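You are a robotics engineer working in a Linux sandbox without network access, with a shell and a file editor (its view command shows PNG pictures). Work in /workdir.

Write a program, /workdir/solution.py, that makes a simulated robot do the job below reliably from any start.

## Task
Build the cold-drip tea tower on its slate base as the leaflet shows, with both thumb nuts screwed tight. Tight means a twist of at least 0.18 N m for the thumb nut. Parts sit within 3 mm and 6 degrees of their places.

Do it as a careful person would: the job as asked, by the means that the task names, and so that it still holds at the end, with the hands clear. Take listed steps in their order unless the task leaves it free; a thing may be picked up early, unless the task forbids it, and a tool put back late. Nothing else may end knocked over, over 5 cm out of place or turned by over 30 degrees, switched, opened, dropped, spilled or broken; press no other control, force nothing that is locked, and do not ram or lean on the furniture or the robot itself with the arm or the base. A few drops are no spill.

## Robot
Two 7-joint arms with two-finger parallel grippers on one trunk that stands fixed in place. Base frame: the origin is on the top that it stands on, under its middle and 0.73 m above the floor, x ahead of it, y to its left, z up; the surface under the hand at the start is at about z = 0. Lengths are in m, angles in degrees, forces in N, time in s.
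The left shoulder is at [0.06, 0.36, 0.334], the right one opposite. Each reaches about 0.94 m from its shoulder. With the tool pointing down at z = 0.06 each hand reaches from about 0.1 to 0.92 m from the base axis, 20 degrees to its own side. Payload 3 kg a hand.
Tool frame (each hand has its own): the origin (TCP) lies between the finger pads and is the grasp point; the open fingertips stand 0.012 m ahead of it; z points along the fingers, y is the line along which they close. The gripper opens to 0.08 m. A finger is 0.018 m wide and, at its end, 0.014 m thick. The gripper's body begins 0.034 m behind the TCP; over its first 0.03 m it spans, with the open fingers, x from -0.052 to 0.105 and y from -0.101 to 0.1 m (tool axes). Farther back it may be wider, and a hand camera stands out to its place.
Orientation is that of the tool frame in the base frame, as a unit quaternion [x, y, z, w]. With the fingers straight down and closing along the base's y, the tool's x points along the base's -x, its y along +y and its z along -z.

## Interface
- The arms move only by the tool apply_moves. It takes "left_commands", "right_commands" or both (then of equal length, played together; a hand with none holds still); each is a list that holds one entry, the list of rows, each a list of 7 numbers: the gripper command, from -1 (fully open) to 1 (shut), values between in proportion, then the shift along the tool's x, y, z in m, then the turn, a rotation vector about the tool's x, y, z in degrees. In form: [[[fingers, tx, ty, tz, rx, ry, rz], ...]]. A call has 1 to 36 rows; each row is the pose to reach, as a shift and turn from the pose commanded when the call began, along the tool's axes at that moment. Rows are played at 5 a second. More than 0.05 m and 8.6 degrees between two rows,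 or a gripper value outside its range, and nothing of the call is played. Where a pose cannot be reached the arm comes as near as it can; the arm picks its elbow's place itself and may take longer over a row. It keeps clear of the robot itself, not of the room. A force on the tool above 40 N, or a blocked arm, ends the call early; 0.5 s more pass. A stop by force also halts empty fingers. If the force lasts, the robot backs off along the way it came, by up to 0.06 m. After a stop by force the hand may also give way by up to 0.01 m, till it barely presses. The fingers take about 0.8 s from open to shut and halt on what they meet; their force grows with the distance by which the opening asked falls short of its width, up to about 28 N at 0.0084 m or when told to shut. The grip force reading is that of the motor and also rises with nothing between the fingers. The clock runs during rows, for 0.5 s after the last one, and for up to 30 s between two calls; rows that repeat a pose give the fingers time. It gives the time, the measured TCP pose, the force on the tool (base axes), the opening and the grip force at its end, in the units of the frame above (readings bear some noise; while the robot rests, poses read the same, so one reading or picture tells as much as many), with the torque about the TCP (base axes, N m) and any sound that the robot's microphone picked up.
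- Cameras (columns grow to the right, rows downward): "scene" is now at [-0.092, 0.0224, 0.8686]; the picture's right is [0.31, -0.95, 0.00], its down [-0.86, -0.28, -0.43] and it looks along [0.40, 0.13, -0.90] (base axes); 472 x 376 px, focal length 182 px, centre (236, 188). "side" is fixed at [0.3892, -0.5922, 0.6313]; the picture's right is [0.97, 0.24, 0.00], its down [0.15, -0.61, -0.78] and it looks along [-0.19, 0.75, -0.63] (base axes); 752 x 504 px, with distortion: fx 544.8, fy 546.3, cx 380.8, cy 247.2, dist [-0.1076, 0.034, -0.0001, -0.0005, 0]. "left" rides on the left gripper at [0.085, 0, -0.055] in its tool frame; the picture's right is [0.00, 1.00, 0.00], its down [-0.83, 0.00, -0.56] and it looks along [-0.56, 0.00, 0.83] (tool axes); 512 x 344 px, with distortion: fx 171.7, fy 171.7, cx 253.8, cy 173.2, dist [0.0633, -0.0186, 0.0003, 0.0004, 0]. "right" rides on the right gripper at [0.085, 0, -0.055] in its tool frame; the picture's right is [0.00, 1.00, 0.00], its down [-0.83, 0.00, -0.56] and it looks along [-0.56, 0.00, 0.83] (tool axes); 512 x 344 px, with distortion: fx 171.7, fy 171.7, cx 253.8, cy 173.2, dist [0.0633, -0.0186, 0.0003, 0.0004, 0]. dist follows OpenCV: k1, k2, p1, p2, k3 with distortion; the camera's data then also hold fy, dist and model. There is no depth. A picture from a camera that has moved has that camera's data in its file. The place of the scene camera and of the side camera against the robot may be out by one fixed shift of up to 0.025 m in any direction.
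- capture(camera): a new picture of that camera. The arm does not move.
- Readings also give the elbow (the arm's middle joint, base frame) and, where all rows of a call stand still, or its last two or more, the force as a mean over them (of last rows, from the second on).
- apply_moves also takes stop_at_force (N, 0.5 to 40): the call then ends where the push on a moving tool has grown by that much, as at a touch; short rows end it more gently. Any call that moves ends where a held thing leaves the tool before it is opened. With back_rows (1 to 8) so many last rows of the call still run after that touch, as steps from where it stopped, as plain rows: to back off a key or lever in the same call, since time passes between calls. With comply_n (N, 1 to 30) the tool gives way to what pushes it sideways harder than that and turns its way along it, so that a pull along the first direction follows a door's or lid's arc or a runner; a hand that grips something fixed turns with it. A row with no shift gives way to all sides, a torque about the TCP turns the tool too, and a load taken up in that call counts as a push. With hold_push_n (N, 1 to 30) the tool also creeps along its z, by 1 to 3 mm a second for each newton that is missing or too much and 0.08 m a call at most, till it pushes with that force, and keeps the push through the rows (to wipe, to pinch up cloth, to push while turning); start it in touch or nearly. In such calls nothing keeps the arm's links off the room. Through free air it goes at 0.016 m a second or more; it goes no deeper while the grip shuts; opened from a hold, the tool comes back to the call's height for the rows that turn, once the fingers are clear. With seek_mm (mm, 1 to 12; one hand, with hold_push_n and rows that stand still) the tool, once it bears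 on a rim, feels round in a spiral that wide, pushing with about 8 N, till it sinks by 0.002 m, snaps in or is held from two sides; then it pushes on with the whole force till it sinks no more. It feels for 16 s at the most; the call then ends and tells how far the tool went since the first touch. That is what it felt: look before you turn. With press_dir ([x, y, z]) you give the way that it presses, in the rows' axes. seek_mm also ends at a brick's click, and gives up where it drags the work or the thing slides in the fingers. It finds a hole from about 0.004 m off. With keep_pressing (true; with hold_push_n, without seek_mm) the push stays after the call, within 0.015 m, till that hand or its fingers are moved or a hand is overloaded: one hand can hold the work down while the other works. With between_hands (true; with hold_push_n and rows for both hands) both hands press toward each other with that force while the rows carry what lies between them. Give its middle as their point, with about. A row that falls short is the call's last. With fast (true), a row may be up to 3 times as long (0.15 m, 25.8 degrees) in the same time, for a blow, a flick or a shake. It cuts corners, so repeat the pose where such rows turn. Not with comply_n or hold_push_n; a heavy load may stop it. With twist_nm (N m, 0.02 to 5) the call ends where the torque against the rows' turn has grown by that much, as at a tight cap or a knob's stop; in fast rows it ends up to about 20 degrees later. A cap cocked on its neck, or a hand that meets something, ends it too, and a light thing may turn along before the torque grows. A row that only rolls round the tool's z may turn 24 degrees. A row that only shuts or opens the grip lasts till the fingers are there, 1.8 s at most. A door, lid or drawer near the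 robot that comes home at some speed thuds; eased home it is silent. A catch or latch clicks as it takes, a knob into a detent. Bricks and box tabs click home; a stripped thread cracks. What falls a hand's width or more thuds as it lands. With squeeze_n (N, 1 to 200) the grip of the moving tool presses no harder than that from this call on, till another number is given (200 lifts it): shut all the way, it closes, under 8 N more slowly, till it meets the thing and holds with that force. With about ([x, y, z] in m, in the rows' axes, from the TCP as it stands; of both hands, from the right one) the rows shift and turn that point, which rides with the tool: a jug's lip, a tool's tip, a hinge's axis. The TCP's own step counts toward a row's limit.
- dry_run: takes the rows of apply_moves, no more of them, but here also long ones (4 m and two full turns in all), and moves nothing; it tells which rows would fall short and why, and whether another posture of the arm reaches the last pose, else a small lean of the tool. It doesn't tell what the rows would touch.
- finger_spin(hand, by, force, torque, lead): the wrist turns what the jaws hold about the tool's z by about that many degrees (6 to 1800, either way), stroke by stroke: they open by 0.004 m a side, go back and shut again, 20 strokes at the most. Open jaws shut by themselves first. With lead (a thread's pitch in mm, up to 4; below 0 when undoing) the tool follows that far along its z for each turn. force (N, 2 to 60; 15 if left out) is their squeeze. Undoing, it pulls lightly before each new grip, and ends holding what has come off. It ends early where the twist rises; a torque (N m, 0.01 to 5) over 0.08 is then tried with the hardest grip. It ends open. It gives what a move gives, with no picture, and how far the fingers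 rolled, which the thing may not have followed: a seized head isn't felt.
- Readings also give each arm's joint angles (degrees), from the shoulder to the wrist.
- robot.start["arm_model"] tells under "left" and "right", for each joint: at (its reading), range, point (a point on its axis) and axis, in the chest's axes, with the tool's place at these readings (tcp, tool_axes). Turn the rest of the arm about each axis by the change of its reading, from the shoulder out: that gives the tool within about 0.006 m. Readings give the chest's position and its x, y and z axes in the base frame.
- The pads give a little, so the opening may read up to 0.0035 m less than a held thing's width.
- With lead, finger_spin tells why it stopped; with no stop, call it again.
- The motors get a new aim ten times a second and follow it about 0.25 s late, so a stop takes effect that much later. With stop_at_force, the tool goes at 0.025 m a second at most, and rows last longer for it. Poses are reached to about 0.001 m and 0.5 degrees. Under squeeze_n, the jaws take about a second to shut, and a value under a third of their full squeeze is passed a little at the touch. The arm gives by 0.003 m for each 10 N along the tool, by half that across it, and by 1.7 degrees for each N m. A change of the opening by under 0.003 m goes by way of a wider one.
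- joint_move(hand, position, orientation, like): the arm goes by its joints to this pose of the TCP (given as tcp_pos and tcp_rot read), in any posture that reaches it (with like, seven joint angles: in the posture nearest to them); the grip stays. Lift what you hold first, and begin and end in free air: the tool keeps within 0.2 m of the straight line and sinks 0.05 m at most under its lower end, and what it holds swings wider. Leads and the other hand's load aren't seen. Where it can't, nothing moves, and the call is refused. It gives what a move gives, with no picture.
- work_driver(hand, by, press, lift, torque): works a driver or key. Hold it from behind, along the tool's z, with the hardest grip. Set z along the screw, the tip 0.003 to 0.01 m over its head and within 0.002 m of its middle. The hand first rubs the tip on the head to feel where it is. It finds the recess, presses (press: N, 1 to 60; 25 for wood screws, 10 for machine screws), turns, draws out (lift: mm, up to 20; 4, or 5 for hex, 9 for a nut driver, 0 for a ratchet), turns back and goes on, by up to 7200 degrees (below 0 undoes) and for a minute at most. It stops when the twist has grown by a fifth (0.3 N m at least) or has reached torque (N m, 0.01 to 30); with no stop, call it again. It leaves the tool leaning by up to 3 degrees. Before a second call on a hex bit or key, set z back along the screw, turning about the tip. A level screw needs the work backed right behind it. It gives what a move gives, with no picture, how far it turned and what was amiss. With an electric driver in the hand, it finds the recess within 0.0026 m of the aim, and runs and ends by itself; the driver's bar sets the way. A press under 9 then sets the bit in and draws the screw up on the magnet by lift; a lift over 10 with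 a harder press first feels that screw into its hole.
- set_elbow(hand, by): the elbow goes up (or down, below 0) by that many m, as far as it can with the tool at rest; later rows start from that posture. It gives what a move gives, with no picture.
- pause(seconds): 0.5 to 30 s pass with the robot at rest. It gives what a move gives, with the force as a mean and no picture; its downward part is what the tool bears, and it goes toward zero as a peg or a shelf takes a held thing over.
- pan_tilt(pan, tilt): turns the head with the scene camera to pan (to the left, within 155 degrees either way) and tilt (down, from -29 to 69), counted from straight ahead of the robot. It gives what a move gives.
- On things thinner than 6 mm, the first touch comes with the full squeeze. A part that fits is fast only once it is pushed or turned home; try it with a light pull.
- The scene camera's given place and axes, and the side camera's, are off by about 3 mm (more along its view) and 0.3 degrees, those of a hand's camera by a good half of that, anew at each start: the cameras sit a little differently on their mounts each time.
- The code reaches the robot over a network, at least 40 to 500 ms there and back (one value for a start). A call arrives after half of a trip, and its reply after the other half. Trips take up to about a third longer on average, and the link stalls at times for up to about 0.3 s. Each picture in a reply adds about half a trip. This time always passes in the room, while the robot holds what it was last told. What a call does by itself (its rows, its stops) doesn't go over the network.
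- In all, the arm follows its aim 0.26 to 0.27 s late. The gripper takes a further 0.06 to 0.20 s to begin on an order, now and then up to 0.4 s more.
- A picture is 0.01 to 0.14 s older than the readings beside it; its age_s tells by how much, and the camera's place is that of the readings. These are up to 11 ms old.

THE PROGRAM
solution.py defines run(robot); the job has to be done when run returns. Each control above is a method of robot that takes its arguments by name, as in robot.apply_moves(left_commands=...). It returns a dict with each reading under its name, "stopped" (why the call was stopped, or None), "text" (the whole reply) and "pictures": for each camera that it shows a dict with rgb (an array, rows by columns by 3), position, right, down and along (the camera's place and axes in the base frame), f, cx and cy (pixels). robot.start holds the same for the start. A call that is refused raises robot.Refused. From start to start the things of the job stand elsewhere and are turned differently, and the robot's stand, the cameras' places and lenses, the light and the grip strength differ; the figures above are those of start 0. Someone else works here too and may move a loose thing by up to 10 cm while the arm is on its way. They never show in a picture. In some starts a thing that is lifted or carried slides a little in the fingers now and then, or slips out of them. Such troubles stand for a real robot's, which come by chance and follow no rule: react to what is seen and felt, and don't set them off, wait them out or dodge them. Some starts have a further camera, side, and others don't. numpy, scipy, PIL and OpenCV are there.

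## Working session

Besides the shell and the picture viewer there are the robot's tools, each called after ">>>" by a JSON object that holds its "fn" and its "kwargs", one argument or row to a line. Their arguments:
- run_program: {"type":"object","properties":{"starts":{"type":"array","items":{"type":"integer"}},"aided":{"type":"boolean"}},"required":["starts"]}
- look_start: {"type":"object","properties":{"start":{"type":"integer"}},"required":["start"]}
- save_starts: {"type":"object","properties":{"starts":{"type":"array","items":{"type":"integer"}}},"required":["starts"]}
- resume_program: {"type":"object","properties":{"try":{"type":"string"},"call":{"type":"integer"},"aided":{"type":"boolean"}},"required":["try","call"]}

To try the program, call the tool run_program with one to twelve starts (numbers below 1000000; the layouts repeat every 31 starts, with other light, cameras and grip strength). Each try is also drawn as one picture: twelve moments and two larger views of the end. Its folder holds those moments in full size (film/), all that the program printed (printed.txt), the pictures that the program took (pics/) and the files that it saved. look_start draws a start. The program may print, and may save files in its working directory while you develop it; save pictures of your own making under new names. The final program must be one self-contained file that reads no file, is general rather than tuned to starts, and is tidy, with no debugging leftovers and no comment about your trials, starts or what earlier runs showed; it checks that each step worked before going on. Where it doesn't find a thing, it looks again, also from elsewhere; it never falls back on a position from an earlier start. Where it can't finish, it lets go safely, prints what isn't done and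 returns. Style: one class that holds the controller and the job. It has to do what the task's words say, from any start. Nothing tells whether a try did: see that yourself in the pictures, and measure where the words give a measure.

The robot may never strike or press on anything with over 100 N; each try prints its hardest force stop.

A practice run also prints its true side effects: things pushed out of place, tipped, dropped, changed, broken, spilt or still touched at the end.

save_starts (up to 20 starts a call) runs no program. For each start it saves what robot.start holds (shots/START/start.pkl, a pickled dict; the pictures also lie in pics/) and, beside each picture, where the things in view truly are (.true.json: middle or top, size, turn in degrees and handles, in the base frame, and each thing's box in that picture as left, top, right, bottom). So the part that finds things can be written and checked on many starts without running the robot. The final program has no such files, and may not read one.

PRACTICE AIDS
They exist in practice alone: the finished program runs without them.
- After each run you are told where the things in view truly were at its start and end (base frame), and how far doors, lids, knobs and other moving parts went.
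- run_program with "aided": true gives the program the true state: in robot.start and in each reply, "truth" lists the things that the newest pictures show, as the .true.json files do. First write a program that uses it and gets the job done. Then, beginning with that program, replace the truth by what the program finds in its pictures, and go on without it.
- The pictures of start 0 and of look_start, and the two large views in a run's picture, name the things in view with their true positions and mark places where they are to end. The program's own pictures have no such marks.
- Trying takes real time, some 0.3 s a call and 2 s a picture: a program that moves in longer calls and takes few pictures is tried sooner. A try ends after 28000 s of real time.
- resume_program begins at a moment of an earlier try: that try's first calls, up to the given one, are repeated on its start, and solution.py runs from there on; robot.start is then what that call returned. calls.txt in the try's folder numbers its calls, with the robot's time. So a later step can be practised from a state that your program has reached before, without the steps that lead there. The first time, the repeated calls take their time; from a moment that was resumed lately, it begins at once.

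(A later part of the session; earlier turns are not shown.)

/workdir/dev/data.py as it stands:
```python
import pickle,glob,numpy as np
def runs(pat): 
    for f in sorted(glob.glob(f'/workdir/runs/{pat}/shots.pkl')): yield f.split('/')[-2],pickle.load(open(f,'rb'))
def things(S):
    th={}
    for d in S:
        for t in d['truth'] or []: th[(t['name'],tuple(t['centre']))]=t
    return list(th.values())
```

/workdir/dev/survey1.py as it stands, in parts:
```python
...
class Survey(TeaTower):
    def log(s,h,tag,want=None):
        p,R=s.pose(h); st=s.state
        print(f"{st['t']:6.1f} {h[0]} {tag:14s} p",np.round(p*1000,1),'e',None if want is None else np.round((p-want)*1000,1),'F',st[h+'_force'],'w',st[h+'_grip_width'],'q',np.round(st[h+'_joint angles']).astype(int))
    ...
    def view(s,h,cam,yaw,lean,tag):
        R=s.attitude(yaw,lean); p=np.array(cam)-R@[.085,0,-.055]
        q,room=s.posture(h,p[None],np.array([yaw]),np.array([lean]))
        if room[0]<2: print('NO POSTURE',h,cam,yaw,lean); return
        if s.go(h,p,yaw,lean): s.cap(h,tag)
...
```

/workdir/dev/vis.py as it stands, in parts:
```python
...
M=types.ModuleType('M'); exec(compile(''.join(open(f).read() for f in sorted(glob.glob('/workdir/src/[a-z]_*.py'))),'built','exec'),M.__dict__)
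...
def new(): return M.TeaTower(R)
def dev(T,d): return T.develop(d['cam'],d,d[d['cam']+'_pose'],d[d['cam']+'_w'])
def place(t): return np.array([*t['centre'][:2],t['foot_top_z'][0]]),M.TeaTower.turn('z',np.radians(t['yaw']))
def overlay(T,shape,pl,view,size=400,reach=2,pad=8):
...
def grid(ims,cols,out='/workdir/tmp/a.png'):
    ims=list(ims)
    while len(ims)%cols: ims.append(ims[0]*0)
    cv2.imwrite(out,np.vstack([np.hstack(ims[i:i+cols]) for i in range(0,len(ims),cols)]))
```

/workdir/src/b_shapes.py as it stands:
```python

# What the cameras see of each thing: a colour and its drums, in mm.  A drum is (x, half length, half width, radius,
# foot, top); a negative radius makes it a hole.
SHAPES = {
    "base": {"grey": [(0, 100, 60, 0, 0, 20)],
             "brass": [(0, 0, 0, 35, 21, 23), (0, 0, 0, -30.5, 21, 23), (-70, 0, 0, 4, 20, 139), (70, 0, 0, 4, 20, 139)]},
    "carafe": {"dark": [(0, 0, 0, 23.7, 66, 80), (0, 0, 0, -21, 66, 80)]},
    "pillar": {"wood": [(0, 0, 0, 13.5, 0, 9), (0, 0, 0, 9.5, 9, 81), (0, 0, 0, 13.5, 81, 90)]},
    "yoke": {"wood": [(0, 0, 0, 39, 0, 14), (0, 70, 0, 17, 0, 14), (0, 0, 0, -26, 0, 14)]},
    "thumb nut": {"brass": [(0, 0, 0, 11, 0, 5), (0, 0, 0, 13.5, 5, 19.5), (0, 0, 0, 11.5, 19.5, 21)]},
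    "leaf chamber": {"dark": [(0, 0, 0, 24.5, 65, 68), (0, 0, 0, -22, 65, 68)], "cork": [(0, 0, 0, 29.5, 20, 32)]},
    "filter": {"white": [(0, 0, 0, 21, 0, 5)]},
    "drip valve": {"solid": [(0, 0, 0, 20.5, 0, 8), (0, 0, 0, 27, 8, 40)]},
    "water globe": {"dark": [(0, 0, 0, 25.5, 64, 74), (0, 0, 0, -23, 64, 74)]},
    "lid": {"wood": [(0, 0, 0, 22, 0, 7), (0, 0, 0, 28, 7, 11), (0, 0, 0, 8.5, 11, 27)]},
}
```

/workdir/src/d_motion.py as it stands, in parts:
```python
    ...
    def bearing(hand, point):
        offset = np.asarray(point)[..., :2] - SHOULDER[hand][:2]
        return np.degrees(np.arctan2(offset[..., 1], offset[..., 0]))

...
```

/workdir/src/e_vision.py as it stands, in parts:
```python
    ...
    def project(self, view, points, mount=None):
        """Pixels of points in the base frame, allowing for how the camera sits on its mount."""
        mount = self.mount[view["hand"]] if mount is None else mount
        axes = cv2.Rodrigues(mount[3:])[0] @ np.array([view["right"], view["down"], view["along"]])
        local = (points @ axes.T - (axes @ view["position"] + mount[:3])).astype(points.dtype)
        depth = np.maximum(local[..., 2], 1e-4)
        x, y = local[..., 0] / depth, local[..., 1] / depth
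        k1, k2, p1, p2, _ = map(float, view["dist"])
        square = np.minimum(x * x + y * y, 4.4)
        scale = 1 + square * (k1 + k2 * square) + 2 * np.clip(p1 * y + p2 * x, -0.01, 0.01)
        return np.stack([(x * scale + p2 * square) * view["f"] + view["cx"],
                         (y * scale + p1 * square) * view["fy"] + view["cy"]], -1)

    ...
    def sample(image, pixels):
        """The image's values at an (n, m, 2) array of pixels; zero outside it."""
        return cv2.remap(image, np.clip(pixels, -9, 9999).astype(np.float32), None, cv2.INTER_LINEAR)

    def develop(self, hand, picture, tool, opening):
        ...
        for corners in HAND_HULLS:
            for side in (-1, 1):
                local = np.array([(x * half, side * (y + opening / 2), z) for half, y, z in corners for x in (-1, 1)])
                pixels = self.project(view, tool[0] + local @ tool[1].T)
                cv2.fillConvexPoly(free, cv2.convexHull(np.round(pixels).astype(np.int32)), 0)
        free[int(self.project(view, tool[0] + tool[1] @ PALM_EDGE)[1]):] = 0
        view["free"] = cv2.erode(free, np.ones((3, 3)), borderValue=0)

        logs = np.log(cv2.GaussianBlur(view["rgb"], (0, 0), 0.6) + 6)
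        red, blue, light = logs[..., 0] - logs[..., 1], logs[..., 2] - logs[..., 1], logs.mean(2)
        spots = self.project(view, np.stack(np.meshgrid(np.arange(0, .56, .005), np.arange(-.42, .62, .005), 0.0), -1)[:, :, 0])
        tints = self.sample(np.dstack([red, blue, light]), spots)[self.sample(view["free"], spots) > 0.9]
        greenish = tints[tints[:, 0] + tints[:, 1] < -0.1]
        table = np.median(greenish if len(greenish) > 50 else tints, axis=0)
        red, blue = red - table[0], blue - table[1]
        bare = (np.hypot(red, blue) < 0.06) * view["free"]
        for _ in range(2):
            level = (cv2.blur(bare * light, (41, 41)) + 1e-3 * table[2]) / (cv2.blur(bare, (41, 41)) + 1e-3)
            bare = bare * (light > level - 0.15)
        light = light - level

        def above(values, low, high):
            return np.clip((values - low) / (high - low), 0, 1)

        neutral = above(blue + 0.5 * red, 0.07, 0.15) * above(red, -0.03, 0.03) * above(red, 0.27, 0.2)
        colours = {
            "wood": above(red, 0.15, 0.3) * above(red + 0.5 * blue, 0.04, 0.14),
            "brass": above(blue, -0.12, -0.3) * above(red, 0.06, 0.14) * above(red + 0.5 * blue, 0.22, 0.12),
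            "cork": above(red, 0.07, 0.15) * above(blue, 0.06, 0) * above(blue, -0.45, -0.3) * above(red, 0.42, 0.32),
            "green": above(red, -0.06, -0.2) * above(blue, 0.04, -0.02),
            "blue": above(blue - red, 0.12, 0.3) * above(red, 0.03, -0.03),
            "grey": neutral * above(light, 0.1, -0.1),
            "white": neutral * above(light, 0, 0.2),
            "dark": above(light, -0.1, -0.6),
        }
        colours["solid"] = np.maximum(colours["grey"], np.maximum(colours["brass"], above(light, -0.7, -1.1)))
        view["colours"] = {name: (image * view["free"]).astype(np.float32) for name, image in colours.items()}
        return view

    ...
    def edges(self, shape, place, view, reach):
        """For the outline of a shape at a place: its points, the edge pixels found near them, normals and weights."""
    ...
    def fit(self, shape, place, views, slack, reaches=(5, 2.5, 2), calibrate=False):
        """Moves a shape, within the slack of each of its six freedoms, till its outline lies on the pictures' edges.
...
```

View /workdir/tmp/a.png

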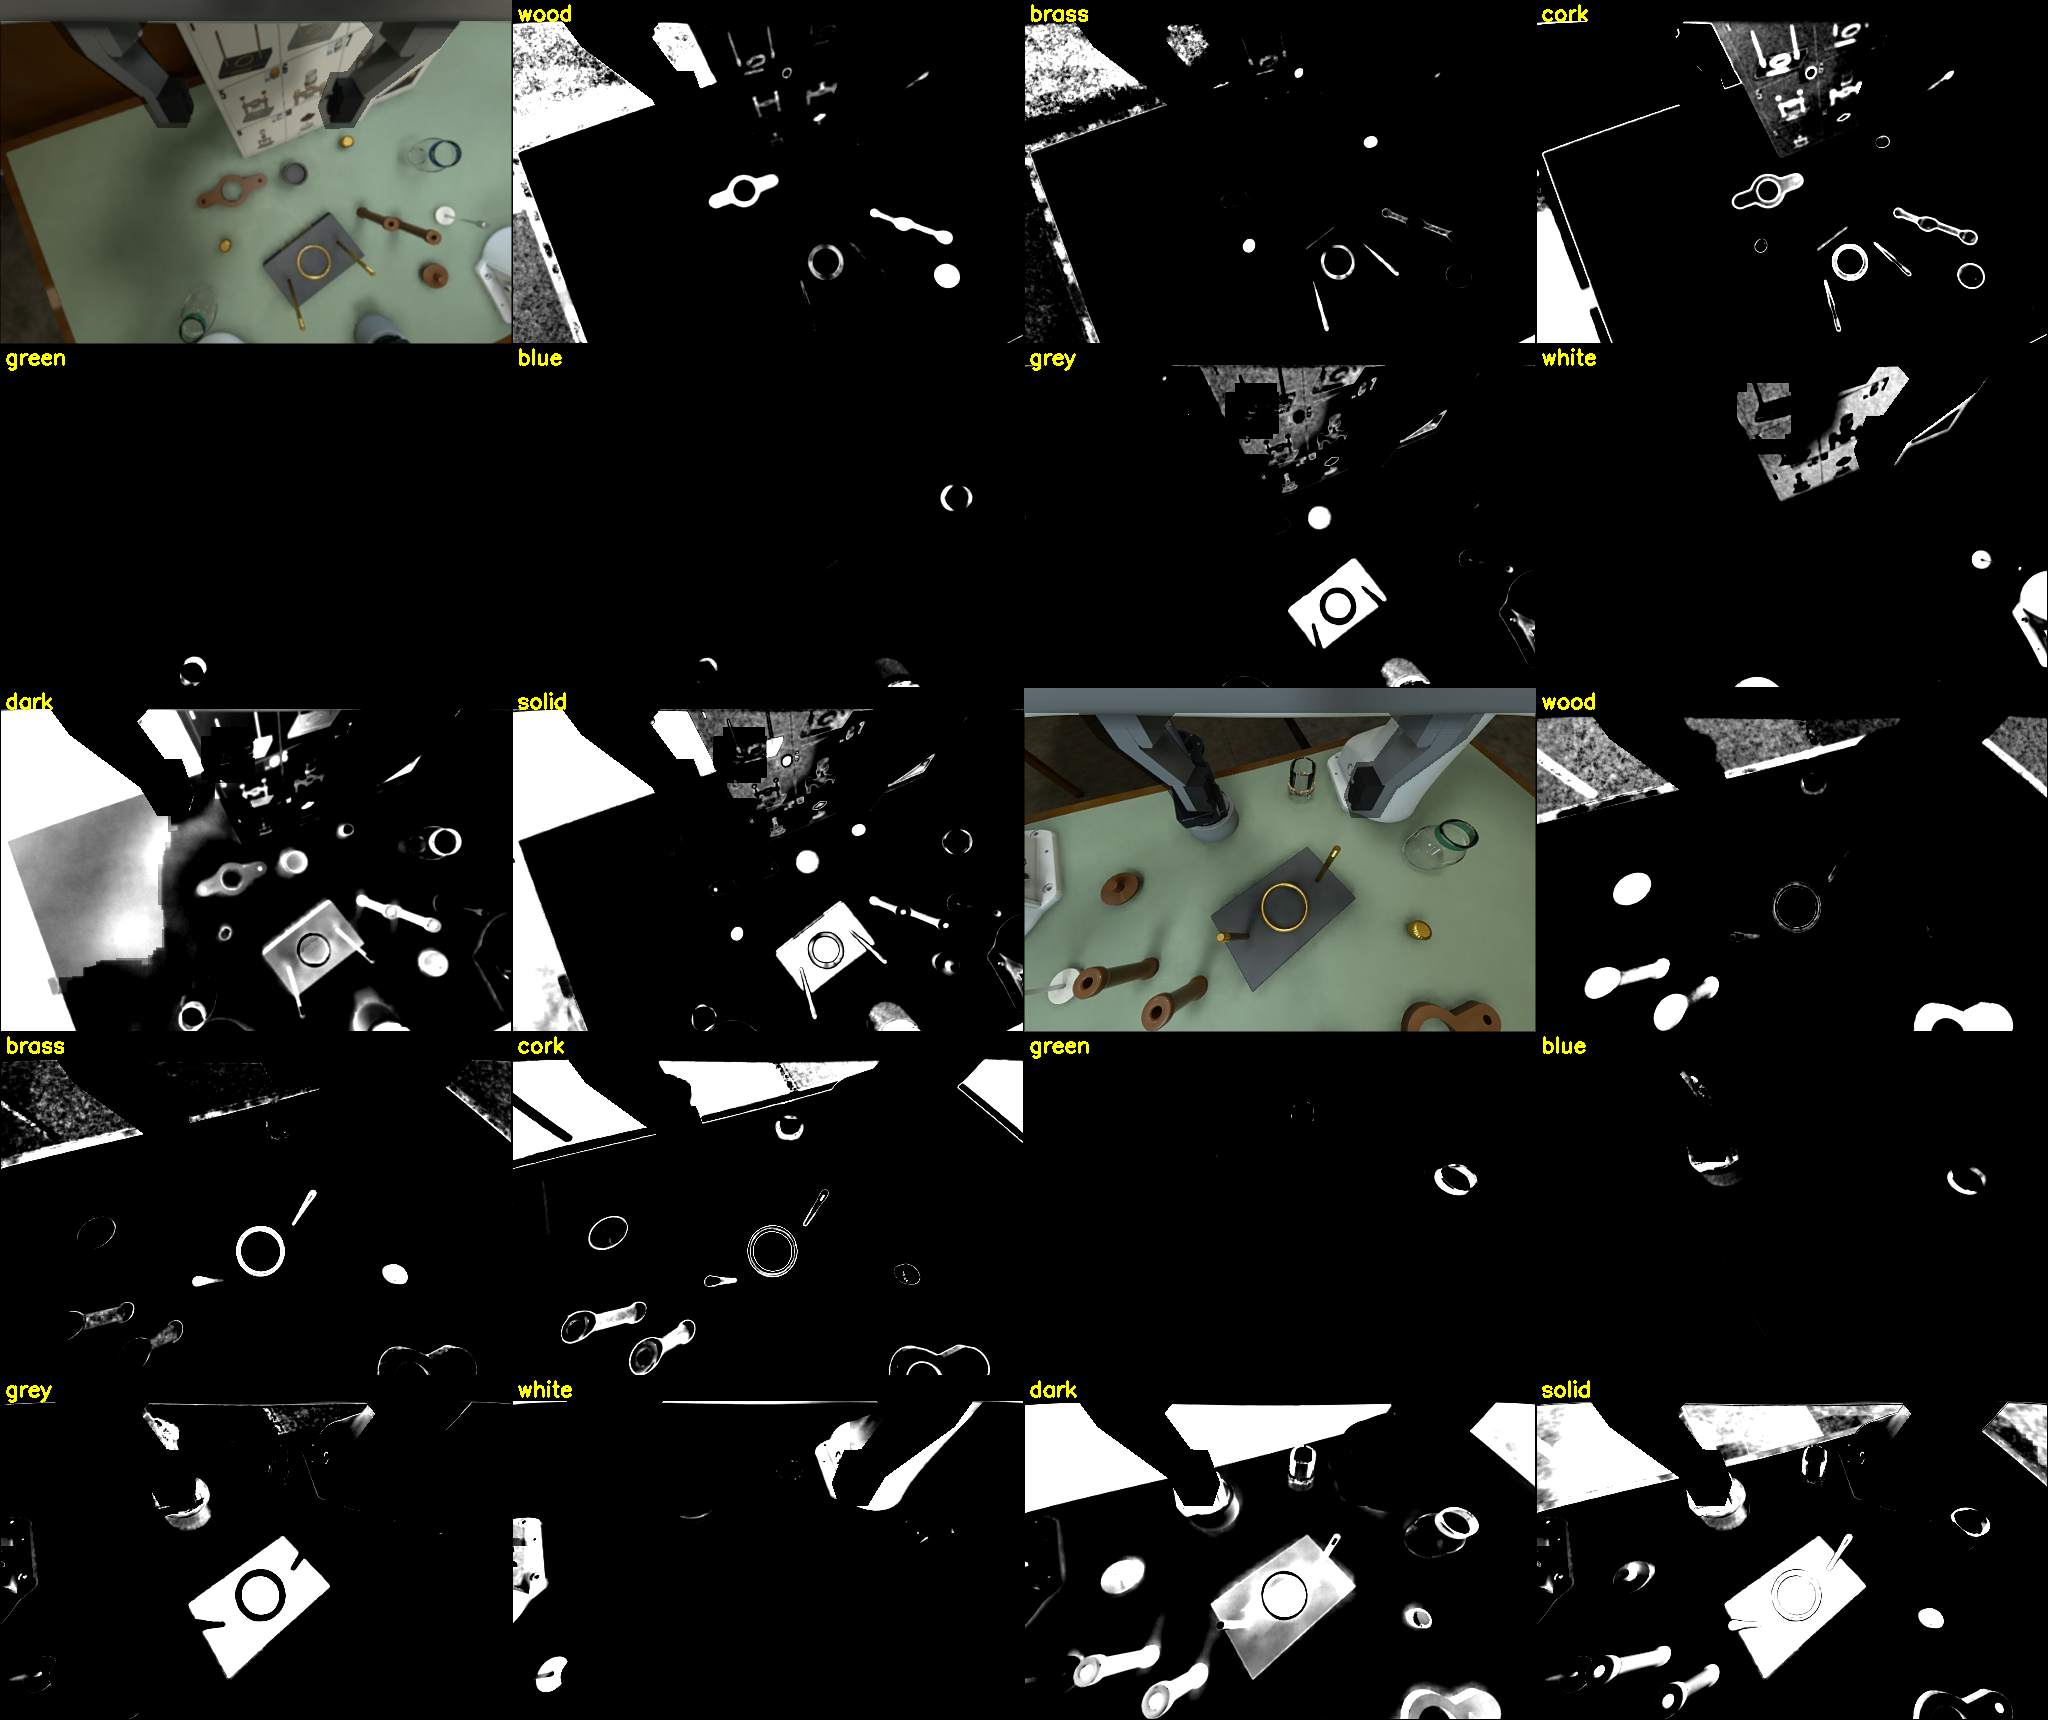

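```bash
cd /workdir; python3 - <<'E'
s=open('src/e_vision.py').read()
a=s.index('        logs = np.log('); b=s.index('        def above(')
s=s[:a]+'''        logs = np.log(cv2.GaussianBlur(view["rgb"], (0, 0), 0.6) + 6)
        tints = np.dstack([logs[..., 0] - logs[..., 1], logs[..., 2] - logs[..., 1], logs.mean(2)])
        spots = self.project(view, np.stack(np.meshgrid(np.arange(0, .56, .005), np.arange(-.42, .62, .005), 0.0), -1)[:, :, 0])
        ground = self.sample(tints, spots)[self.sample(view["free"], spots) > 0.9]
        greenish = ground[(ground[:, 0] < -0.03) & (ground[:, 1] < -0.06)]
        tints -= np.median(greenish if len(greenish) > 50 else ground, axis=0)
        groove = cv2.morphologyEx(tints[..., 2], cv2.MORPH_BLACKHAT, np.ones((23, 23)))
        bare = (np.abs(tints[..., 0] - 0.01) < 0.06) & (np.abs(tints[..., 1] + 0.06) < 0.12) & (groove < 0.2) & (free > 0)
        bare = cv2.erode(bare.astype(np.float32), np.ones((3, 3)))[..., None]
        table = cv2.stackBlur(bare * tints, (61, 61)) / (cv2.stackBlur(bare, (61, 61))[..., None] + 0.01)
        red, blue, light = np.moveaxis(tints - table, 2, 0)

'''+s[b:]
s=s.replace('"blue": above(blue - red, 0.12, 0.3) * above(red, 0.03, -0.03),','"blue": above(blue - red, 0.12, 0.3) * above(red, 0.03, -0.03) * above(blue, 0.02, 0.1),')
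s=s.replace('"dark": above(light, -0.1, -0.6),','"dark": above(groove, 0.1, 0.6),')
open('src/e_vision.py','w').write(s)
E
cat > tmp/t.py <<'E'
import sys; sys.path.insert(0,'dev')
from vis import *
ims=[]
for name,S in runs('00[78]*'):
    T=new(); b=[t for t in things(S) if t['name']=='slate base'][0]; V=[dev(T,d) for d in S if d['tag']=='base']
    t=time.time(); pl,q=T.fit(M.SHAPES['base'],place(b),V,[.01,.01,0,0,0,.1],calibrate=True)
    print(name,(pl[0]-place(b)[0])[:2]*1000,round(np.degrees(np.arctan2(pl[1][1,0],pl[1][0,0]))-b['yaw'],2),round(q,2),'L',T.mount['left']*1000,'R',T.mount['right']*1000,round(time.time()-t,2))
    if name[-2:] in('t0','10'): ims+=[overlay(T,M.SHAPES['base'],pl,v,660) for v in V[::2]]
grid(ims,3)
E
python3 tmp/t.py
```

```text
007_start0 [ 1.32 -0.2 ] 0.37 0.6 L [-1.98  1.23 -2.24 -1.44 -6.59  1.54] R [ 0.82 -0.23  0.15 -0.08  1.06 -1.61] 0.27
007_start1 [-0.77  0.69] 0.1 0.6 L [ 1.43  1.14  0.04  1.28 -2.99 -2.68] R [ 1.31  0.55  2.48  0.37 -1.58 -2.58] 0.27
007_start2 [ 0.47 -0.48] 0.07 0.53 L [ 1.67  0.22 -2.74  0.86 -2.84 -2.32] R [-0.1   0.01  0.71  2.72 -0.7   2.48] 0.27
007_start3 [ 0.82 -0.12] -0.17 0.56 L [ 0.95  0.23 -2.08  1.56 -0.18  0.48] R [-0.76 -1.53  2.56  3.61 -0.6   0.85] 0.27
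007_start4 [ 1.2  -0.26] 0.26 0.54 L [-0.63  1.93  2.9   1.3  -1.48 -1.23] R [-0.84  1.16  5.32 -0.09 -2.27 -2.25] 0.26
007_start5 [ 0.42 -0.27] -0.05 0.57 L [-1.04  0.22 -2.37  5.74 -3.17  1.95] R [ 1.09  1.55  1.89 -0.97 -5.96 -1.6 ] 0.27
008_start10 [-0.61 -0.33] -0.1 0.63 L [ 1.07  0.41  2.86  2.1  -2.85  1.55] R [ 1.05  0.04 -2.68  1.47 -2.75  0.76] 0.27
008_start13 [-0.32 -0.34] -0.07 0.59 L [ 0.24 -0.42 -0.94  4.49 -2.45  2.24] R [ 0.11  1.33 -0.85 -0.72 -0.88 -0.03] 0.27
008_start14 [-0.26  0.41] 0.09 0.64 L [-1.52  0.35  0.91  3.28 -2.    3.09] R [ 0.18 -0.67 -2.3  -0.48 -5.03  2.9 ] 0.27
008_start16 [-0.63 -0.58] -0.26 0.57 L [-0.39  0.15 -1.69  3.9  -4.18  2.27] R [ 0.46  0.49 -3.48  0.79 -0.41 -2.28] 0.27
008_start17 [-0.75 -0.9 ] -0.04 0.53 L [-0.21 -0.22  1.69  4.85 -0.78  0.86] R [ 0.32 -1.72 -2.32  0.28 -3.8   1.84] 0.27
008_start19 [-0.51 -0.32] -0.3 0.57 L [ 0.83 -2.23  1.65  2.64  2.43  0.78] R [-0.86 -0.61  2.99  2.39 -3.84 -1.18] 0.27
008_start22 [-0.3  -0.14] -0.59 0.62 L [ 1.32 -0.21 -3.26  2.31 -0.48 -3.48] R [-1.37  1.53 -1.59  3.73 -1.16 -1.74] 0.27
008_start24 [0.02 0.03] -0.03 0.59 L [-0.88 -0.75  0.39  3.02  0.47  2.54] R [-0.95  1.31  0.5   2.52 -3.93  0.92] 0.19
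008_start27 [-0.55 -0.49] 0.19 0.56 L [0. 0. 0. 0. 0. 0.] R [ 0.46  0.79 -0.56  4.23 -3.36 -0.67] 0.1
008_start30 [-0.02 -0.42] 0.3 0.62 L [ 0.46  1.13 -0.47  3.29 -2.11  1.94] R [-2.23 -1.37  1.39  2.23 -4.23  0.84] 0.26
008_start7 [-0.1  -0.41] 0.12 0.6 L [-0.86  0.27  2.89 -0.26 -1.77 -1.38] R [-0.54 -0.49  3.97  0.29 -1.01 -0.54] 0.26
008_start9 [-0.63 -1.19] -0.24 0.53 L [-0.89 -0.95  1.09  3.89 -3.35  0.67] R [-2.25 -1.83  0.99  1.46 -4.73  1.47] 0.25
```

View /workdir/tmp/a.png

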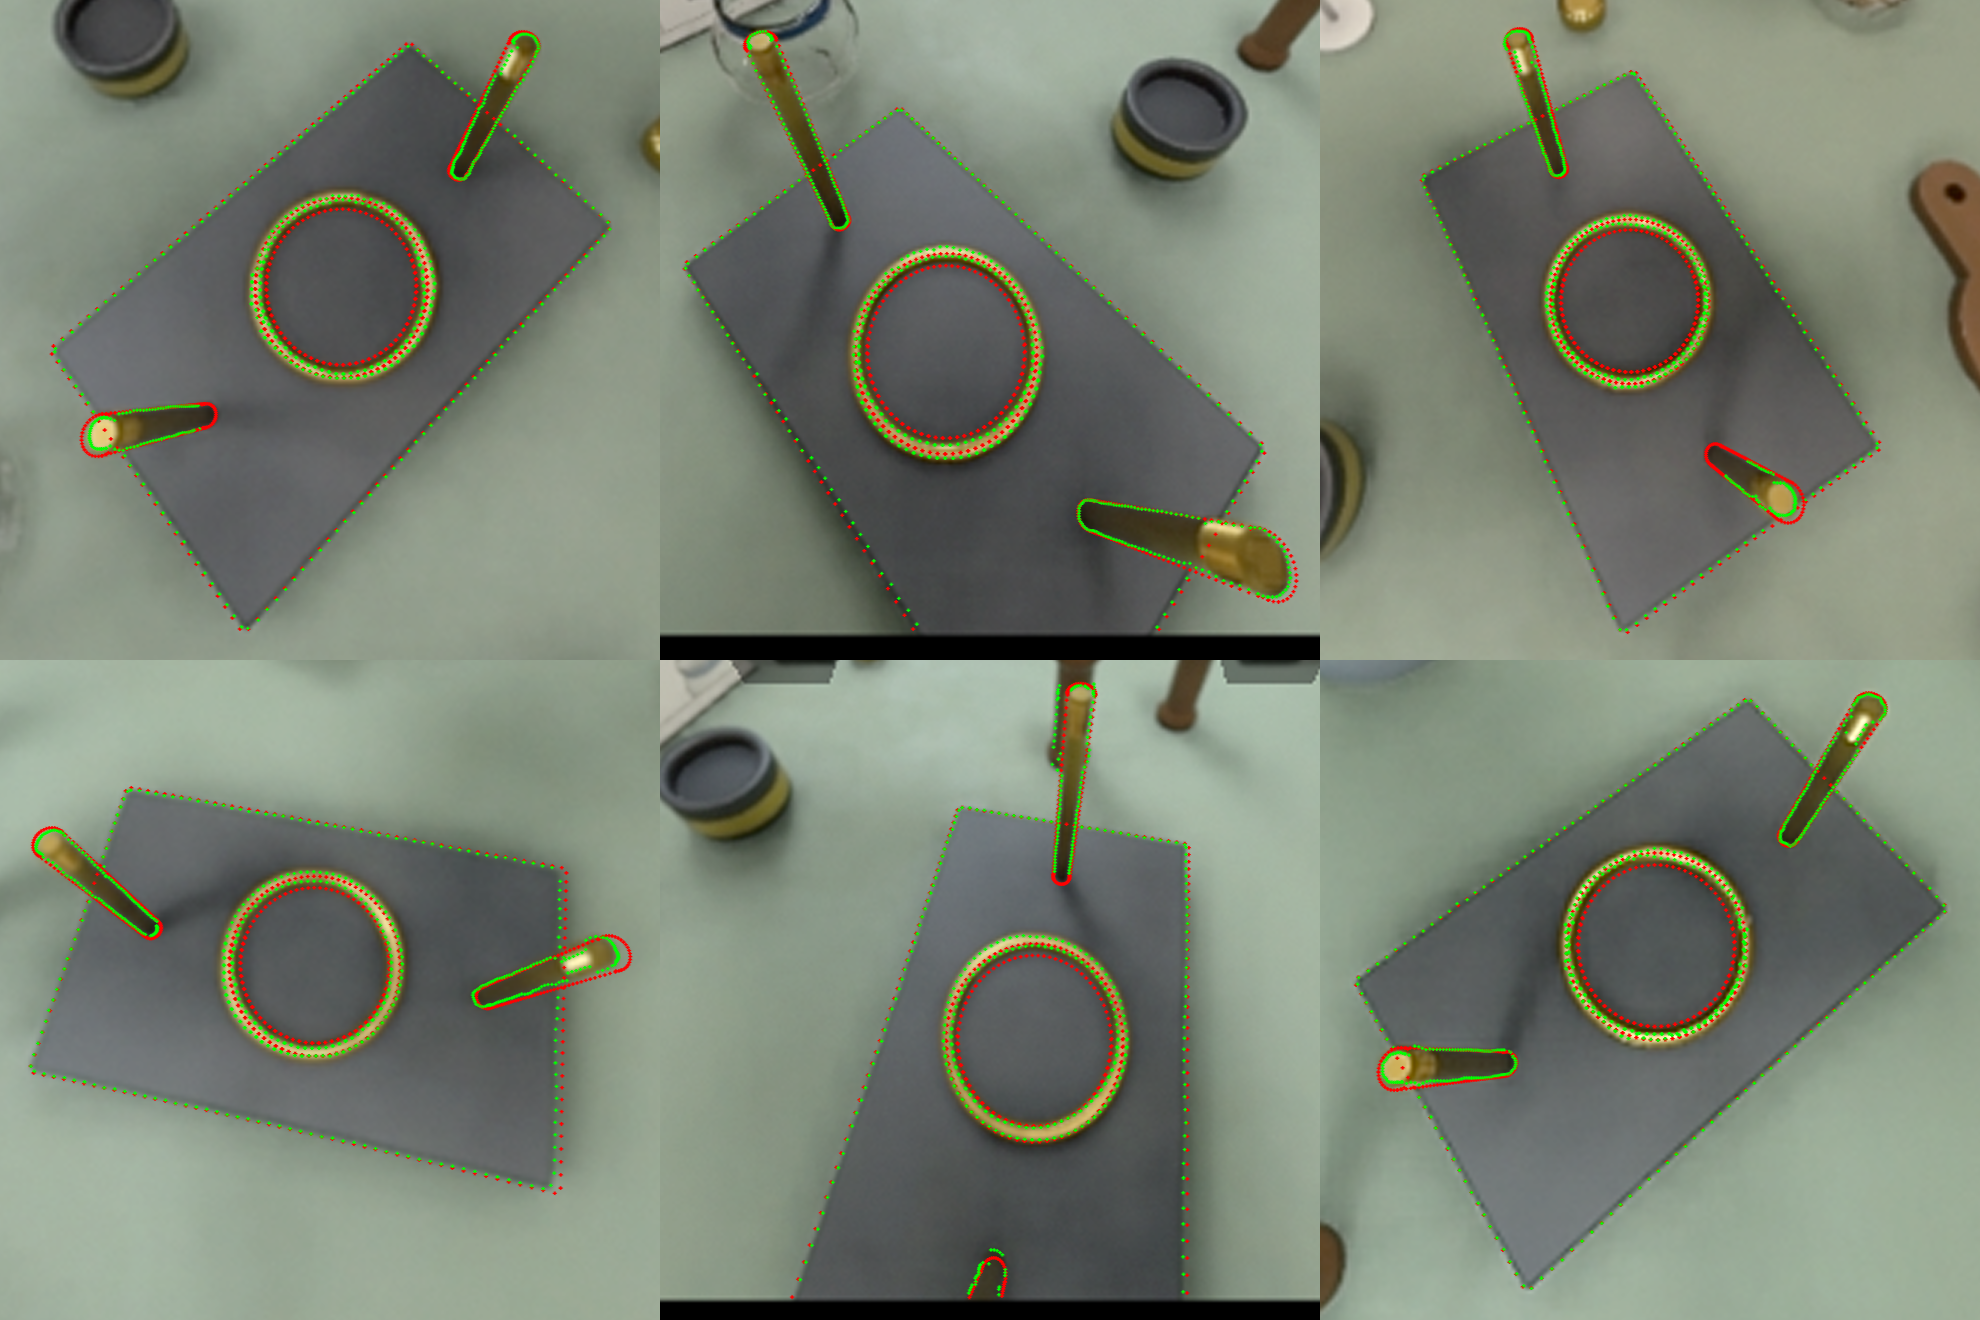

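```bash
cd /workdir; python3 - <<'E'
s=open('src/e_vision.py').read()
s=s.replace('+ view["cx"],','+ view["cx"] - 0.5,').replace('+ view["cy"]], -1)','+ view["cy"] - 0.5], -1)')
open('src/e_vision.py','w').write(s)
s=open('src/b_shapes.py').read()
s=s.replace('(0, 0, 0, 35, 21, 23), (0, 0, 0, -30.5, 21, 23), (-70, 0, 0, 4, 20, 139), (70, 0, 0, 4, 20, 139)','(0, 0, 0, 37, 22, 23), (0, 0, 0, -33, 22, 23), (-70, 0, 0, 3.7, 20, 138), (70, 0, 0, 3.7, 20, 138)')
open('src/b_shapes.py','w').write(s)
E
cat > tmp/t.py <<'E'
import sys; sys.path.insert(0,'dev')
from vis import *
ims=[]; res={}; MM=[]
for name,S in runs('008*'):
    T=new(); b=[t for t in things(S) if t['name']=='slate base'][0]; V=[dev(T,d) for d in S if d['tag']=='base']
    sh=M.SHAPES['base']
    pl,q=T.fit(sh,place(b),V,[.01,.01,0,0,0,.1],calibrate=True); MM+=[T.mount['left'],T.mount['right']]
    print(name,(pl[0]-place(b)[0])[:2]*1000,round(np.degrees(np.arctan2(pl[1][1,0],pl[1][0,0]))-b['yaw'],2),round(q,2),'L',T.mount['left']*1000,'R',T.mount['right']*1000)
    print('    ',*[(T.fit(sh,pl,[v],[.01,.01,.01,0,0,.1])[0][0]-pl[0])*1000 for v in V])
    for v in V:
        e=T.edges(sh,pl,v,2); P=pl[0]+e[:,:3]@pl[1].T; r=((e[:,3:5]-T.project(v,P))*e[:,5:7]).sum(1)*((P-v['position'])@v['along'])/171.7*1000
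        rad=np.hypot(e[:,0],e[:,1])
        for k,m in dict(long=(abs(e[:,1])>.059)&(e[:,2]>.01),short=(abs(e[:,0])>.099)&(e[:,2]>.01),foot=e[:,2]<.001,ringo=(rad<.04)&(rad>.035),ringi=rad<.035,rod=(abs(rad-.07)<.005)&(abs(e[:,1])<.01)&(e[:,2]>.03)&(e[:,2]<.12),tip=e[:,2]>.137).items():
            m=m&(e[:,7]>.5)
            if m.sum()>3: res.setdefault(k,[]).append(np.median(r[m]))
for k,v in res.items(): print(k,len(v),np.percentile(v,[10,50,90]))
print(np.mean(MM,0)*1000,np.std(MM,0)*1000)
E
python3 tmp/t.py
```

```text
008_start10 [-0.4  -1.14] -0.05 0.84 L [ 0.9   0.36  0.58  1.44 -1.34  3.38] R [ 0.31 -0.87 -1.81  0.14 -2.57  0.09]
     [ 0.2  -0.28  0.05] [ 0.05 -0.55  0.27] [ 0.17 -0.32  0.4 ] [-0.39  0.74  0.74] [-0.01  0.94  0.24] [-0.07  0.38 -0.29]
008_start13 [-0.12 -0.6 ] 0.08 0.86 L [ 0.48 -0.45 -0.88  1.95  0.01  2.99] R [-0.15  0.67 -0.23 -2.28  0.09  0.53]
     [0.46 0.08 0.16] [ 0.2  -0.14  0.13] [ 0.08 -0.19  0.4 ] [-0.45  0.    0.33] [-0.41  0.26  0.27] [-0.11 -0.18 -0.32]
008_start14 [0.19 0.17] 0.25 0.85 L [-2.04  0.26 -0.2   1.26 -1.66  6.04] R [-0.45 -1.72 -1.49 -0.96 -5.04  4.75]
     [ 0.76 -0.04  0.82] [ 0.24 -0.52  0.46] [ 0.64 -0.21  0.8 ] [-0.9   0.28  0.29] [-0.64  0.51  0.14] [-0.24  0.07 -0.05]
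008_start16 [-0.76 -0.75] -0.27 0.84 L [-0.44 -0.64 -1.49  2.59 -2.42  1.12] R [-0.7   0.05 -4.15 -1.51 -2.91 -0.25]
     [ 1.1  -0.15  0.27] [ 0.37 -0.58  0.14] [ 0.13 -0.29  0.26] [-0.84  0.4   0.48] [-0.42  0.49 -0.05] [-0.07  0.09 -0.14]
008_start17 [-0.67 -1.2 ] 0.04 0.82 L [-0.79 -0.25  2.31  1.67 -1.71  3.11] R [-0.17 -2.69 -2.04  0.4  -3.4   1.57]
     [ 0.6  -0.09  0.12] [ 0.32 -0.48 -0.19] [ 0.21 -0.04  0.4 ] [-1.06  0.44  0.6 ] [-0.24  0.46  0.82] [0.03 0.12 0.02]
008_start19 [-0.85 -0.59] -0.59 0.86 L [ 0.17 -0.51  0.24 -4.13  3.97 -3.91] R [-1.06 -1.7   3.52  2.49 -1.   -5.32]
     [-0.3  -0.37 -0.82] [-0.44 -0.09 -0.43] [-0.13 -0.06  0.09] [0.25 0.42 0.89] [0.67 0.12 0.62] [0.38 0.16 0.23]
008_start22 [-0.4  -0.29] -0.6 0.87 L [ 0.99 -0.83 -2.5   0.46  0.96 -3.51] R [-1.34  0.27 -0.86  4.61  1.01 -1.22]
     [-0.02 -0.32 -0.33] [-0.19 -0.34  0.28] [-0.03 -0.12  0.14] [-0.05  0.57  0.28] [0.22 0.34 0.34] [ 0.42  0.36 -0.27]
008_start24 [ 0.32 -0.15] -0.05 0.85 L [-1.43 -0.3   0.42 -1.94  0.86  2.94] R [-1.63  0.31  1.42  1.93 -3.62  0.11]
     [ 0.36 -0.03  0.05] [ 0.24 -0.2  -0.15] [ 0.22 -0.08  0.54] [-0.46  0.16  0.63] [-0.42  0.35  0.49] [-0.09  0.01 -0.29]
008_start27 [-0.5  -0.54] 0.03 0.88 L [0. 0. 0. 0. 0. 0.] R [ 0.26 -0.21  0.03  4.56 -0.96 -3.42]
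     [-0.08  0.01  0.35] [-0.08 -0.04  0.01] [0.06 0.01 0.01]
008_start30 [ 0.05 -0.5 ] 0.2 0.86 L [ 0.28  0.6   0.49  0.34 -0.34  1.61] R [-2.75 -2.13  2.21  0.96 -3.07 -1.1 ]
     [0.57 0.08 0.14] [ 0.32 -0.18  0.26] [ 0.16 -0.13  0.11] [-0.28  0.09  0.1 ] [-0.48  0.18 -0.08] [-0.08 -0.06 -0.16]
008_start7 [ 0.13 -0.75] 0.33 0.85 L [-0.18  0.05  2.34 -2.09  1.01 -0.05] R [-0.86 -0.81  4.44 -2.09 -0.28  0.75]
     [0.75 0.19 0.44] [ 0.32 -0.18  0.16] [ 0.09 -0.17  0.33] [-0.63  0.06  0.33] [-0.75  0.06  0.37] [-0.   -0.1  -0.37]
008_start9 [-0.69 -1.31] -0.09 0.88 L [-1.06 -0.01  0.26 -1.52 -2.53  0.46] R [-2.36 -1.99  1.08 -1.66 -3.52  3.04]
     [ 0.44  0.09 -0.41] [ 0.38 -0.03 -0.4 ] [ 0.03 -0.13  0.34] [-0.38 -0.1   0.32] [-0.43  0.04 -0.13] [-0.29 -0.26  0.34]
long 69 [-0.55 -0.2   0.1 ]
short 69 [-0.73 -0.39 -0.15]
ringo 69 [-1.26 -0.67 -0.12]
ringi 69 [-0.91 -0.6  -0.17]
rod 69 [-0.26 -0.01  0.14]
tip 69 [-0.63 -0.25  0.06]
foot 1 [-0.1 -0.1 -0.1]
[-0.58 -0.52  0.15  0.28 -1.19  0.57] [0.97 0.9  1.92 2.16 1.98 2.72]
```

```bash
cd /workdir; sed -i 's/(0, 0, 0, 37, 22, 23), (0, 0, 0, -33, 22, 23)/(0, 0, 0, 36.4, 22, 23), (0, 0, 0, -33.6, 22, 23)/; s/(0, 100, 60, 0, 0, 20)/(0, 99.7, 59.8, 0, 0, 20)/' src/b_shapes.py; cat > tmp/t.py <<'E'
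import sys; sys.path.insert(0,'dev')
from vis import *
ims=[]; res={}; MM=[]
for name,S in runs('008*'):
  for h in('left','right'):
    T=new(); b=[t for t in things(S) if t['name']=='slate base'][0]; V=[dev(T,d) for d in S if d['tag']=='base' and d['cam']==h]
    if not V: continue
    sh=M.SHAPES['base']
    pl,q=T.fit(sh,place(b),V,[.01,.01,0,0,0,.1],calibrate=True); MM+=[T.mount[h]]
    a=np.radians(T.bearing(h,pl[0])); e=(pl[0]-place(b)[0])[:2]*1000
    print(name,h[0],e,'rad/tan',np.array([[np.cos(a),np.sin(a)],[-np.sin(a),np.cos(a)]])@e,round(np.degrees(np.arctan2(pl[1][1,0],pl[1][0,0]))-b['yaw'],2),round(q,2),T.mount[h]*1000,*[(T.fit(sh,pl,[v],[.01,.01,.01,0,0,.1])[0][0]-pl[0])*1000 for v in V])
print(np.mean(MM,0)*1000,np.std(MM,0)*1000)
E
python3 tmp/t.py
```

```text
008_start10 l [-0.29 -1.48] rad/tan [ 1.17 -0.97] -0.07 0.89 [ 0.76  0.59  0.57  1.13 -1.72  2.73] [-0.08 -0.   -0.26] [ 0.02 -0.11 -0.06] [0.05 0.03 0.19]
008_start10 r [-0.71 -0.33] rad/tan [-0.55  0.56] -0.23 0.87 [ 0.81 -0.59 -1.81 -0.2  -0.78 -0.78] [ 0.08 -0.01  0.36] [-0.03  0.04  0.08] [ 0.05 -0.08 -0.5 ]
008_start13 l [ 0.16 -0.61] rad/tan [ 0.48 -0.41] -0.11 0.87 [ 0.84  0.09 -0.74  0.5   2.05  0.86] [ 0.02 -0.01  0.02] [-0.01  0.03 -0.19] [ 0.02 -0.1   0.18]
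008_start13 r [-0.65 -0.53] rad/tan [-0.73  0.4 ] 0.03 0.88 [ 0.54  0.6  -0.32 -1.95  2.23  0.91] [ 0.1   0.06 -0.08] [-0.02  0.09  0.1 ] [ 0.04 -0.19 -0.3 ]
008_start14 l [ 0.72 -0.11] rad/tan [0.51 0.51] -0.13 0.89 [-2.26  0.52  0.21  0.74 -1.16  1.69] [-0.08  0.11  0.25] [-0.12 -0.01 -0.06] [ 0.24 -0.05  0.33]
008_start14 r [-0.67  0.55] rad/tan [0.26 0.83] -0.13 0.87 [ 0.7  -1.59 -1.54 -0.89 -0.18  0.66] [ 0.08 -0.   -0.21] [-0.06  0.05 -0.26] [ 0.03 -0.02 -0.07]
008_start16 l [-0.1  -1.11] rad/tan [ 0.63 -0.92] -0.56 0.89 [-0.26  0.65 -0.98 -1.01 -0.31 -3.33] [ 0.07 -0.04  0.01] [-0.    0.09 -0.33] [-0.03 -0.09  0.12]
008_start16 r [-1.36 -0.27] rad/tan [-0.94  1.02] -0.38 0.88 [ 0.58  0.01 -4.34 -0.76  1.76 -1.73] [-0.04  0.    0.27] [-0.05 -0.08 -0.03] [ 0.07 -0.01 -0.24]
008_start17 l [-0.25 -1.49] rad/tan [ 1.11 -1.02] -0.16 0.82 [-0.63  0.46  2.53 -0.12 -0.46  0.03] [-0.    0.02 -0.22] [-0.01  0.   -0.52] [0.03 0.02 0.27]
008_start17 r [-1.26 -0.64] rad/tan [-1.06  0.94] -0.31 0.88 [ 0.74 -2.15 -1.91 -0.64  0.41 -1.82] [-0.24 -0.04  0.27] [-0.04 -0.17  0.61] [0.14 0.07 0.01]
008_start19 l [-1.3  -0.79] rad/tan [-0.3  -1.49] -0.33 0.83 [-0.27 -0.32 -0.33 -3.82  1.62 -0.23] [ 0.05 -0.16 -0.86] [ 0.08  0.   -0.28] [-0.03  0.06  0.27]
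008_start19 r [-0.41 -0.26] rad/tan [-0.44  0.22] -0.29 0.88 [-1.24 -1.2   3.82  1.02 -2.93 -1.06] [-0.09 -0.01  0.39] [ 0.01 -0.04  0.32] [ 0.06  0.02 -0.1 ]
008_start22 l [-0.57 -0.58] rad/tan [ 0.18 -0.8 ] -0.44 0.87 [ 0.66 -0.5  -2.47 -0.44 -0.77 -1.51] [-0.02 -0.09 -0.67] [0.04 0.01 0.  ] [-0.01  0.01  0.05]
008_start22 r [-0.33  0.16] rad/tan [0.05 0.36] -0.61 0.91 [-1.13  0.87 -0.89  2.82  1.97 -1.82] [-0.03  0.03  0.06] [-0.06 -0.04  0.16] [ 0.06  0.   -0.18]
008_start24 l [ 0.51 -0.22] rad/tan [0.48 0.29] -0.22 0.88 [-1.32 -0.04  0.5  -2.53  2.02  0.46] [-0.01 -0.02 -0.27] [ 0.1   0.   -0.43] [ 0.07 -0.    0.24]
008_start24 r [-0.2   0.05] rad/tan [-0.04  0.2 ] -0.21 0.87 [-0.99  0.38  1.27  2.16 -1.08 -1.63] [0.09 0.06 0.38] [-0.09  0.09  0.01] [ 0.03 -0.03 -0.25]
008_start27 r [-0.59 -0.54] rad/tan [-0.7   0.39] 0.09 0.86 [ 0.36 -0.06 -0.12  4.2  -0.93 -1.75] [-0.02 -0.01 -0.01] [-0.04 -0.01 -0.05] [0.02 0.   0.04]
008_start30 l [ 0.36 -0.54] rad/tan [0.64 0.01] -0.01 0.86 [ 0.61  1.    0.5  -0.35  1.9  -2.23] [ 0.01 -0.03 -0.35] [0.04 0.03 0.15] [-0.   -0.01 -0.01]
008_start30 r [-0.42 -0.42] rad/tan [-0.55  0.23] 0.01 0.88 [-2.31 -2.04  1.94  1.12 -1.   -3.13] [0.13 0.07 0.07] [-0.15  0.04 -0.27] [ 0.03 -0.06 -0.09]
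008_start7 l [ 0.6  -0.78] rad/tan [0.98 0.05] 0.19 0.9 [ 0.55  0.72  2.51 -3.81  3.98 -2.  ] [0.09 0.04 0.22] [-0.05  0.1  -0.21] [-0.02 -0.14  0.14]
008_start7 r [-0.61 -0.67] rad/tan [-0.9   0.07] -0.07 0.87 [-0.12 -1.5   4.13  0.43  3.42 -3.34] [0.01 0.09 0.15] [-0.08 -0.06  0.26] [ 0.11 -0.11 -0.31]
008_start9 l [-0.34 -1.3 ] rad/tan [ 0.97 -0.93] -0.25 0.85 [-0.65  0.46  0.02 -2.42 -0.45 -2.34] [-0.04 -0.04 -0.8 ] [ 0.03  0.06 -0.54] [-0.07 -0.05  0.4 ]
008_start9 r [-1.14 -1.33] rad/tan [-1.7  0.4] -0.23 0.92 [-1.72 -1.9   0.92 -1.86 -0.77  1.76] [ 0.02 -0.07  0.17] [-0.    0.   -0.21] [-0.07 -0.05  0.11]
[-0.25 -0.24  0.15 -0.29  0.38 -0.85] [1.01 0.98 1.95 1.92 1.73 1.68]
```

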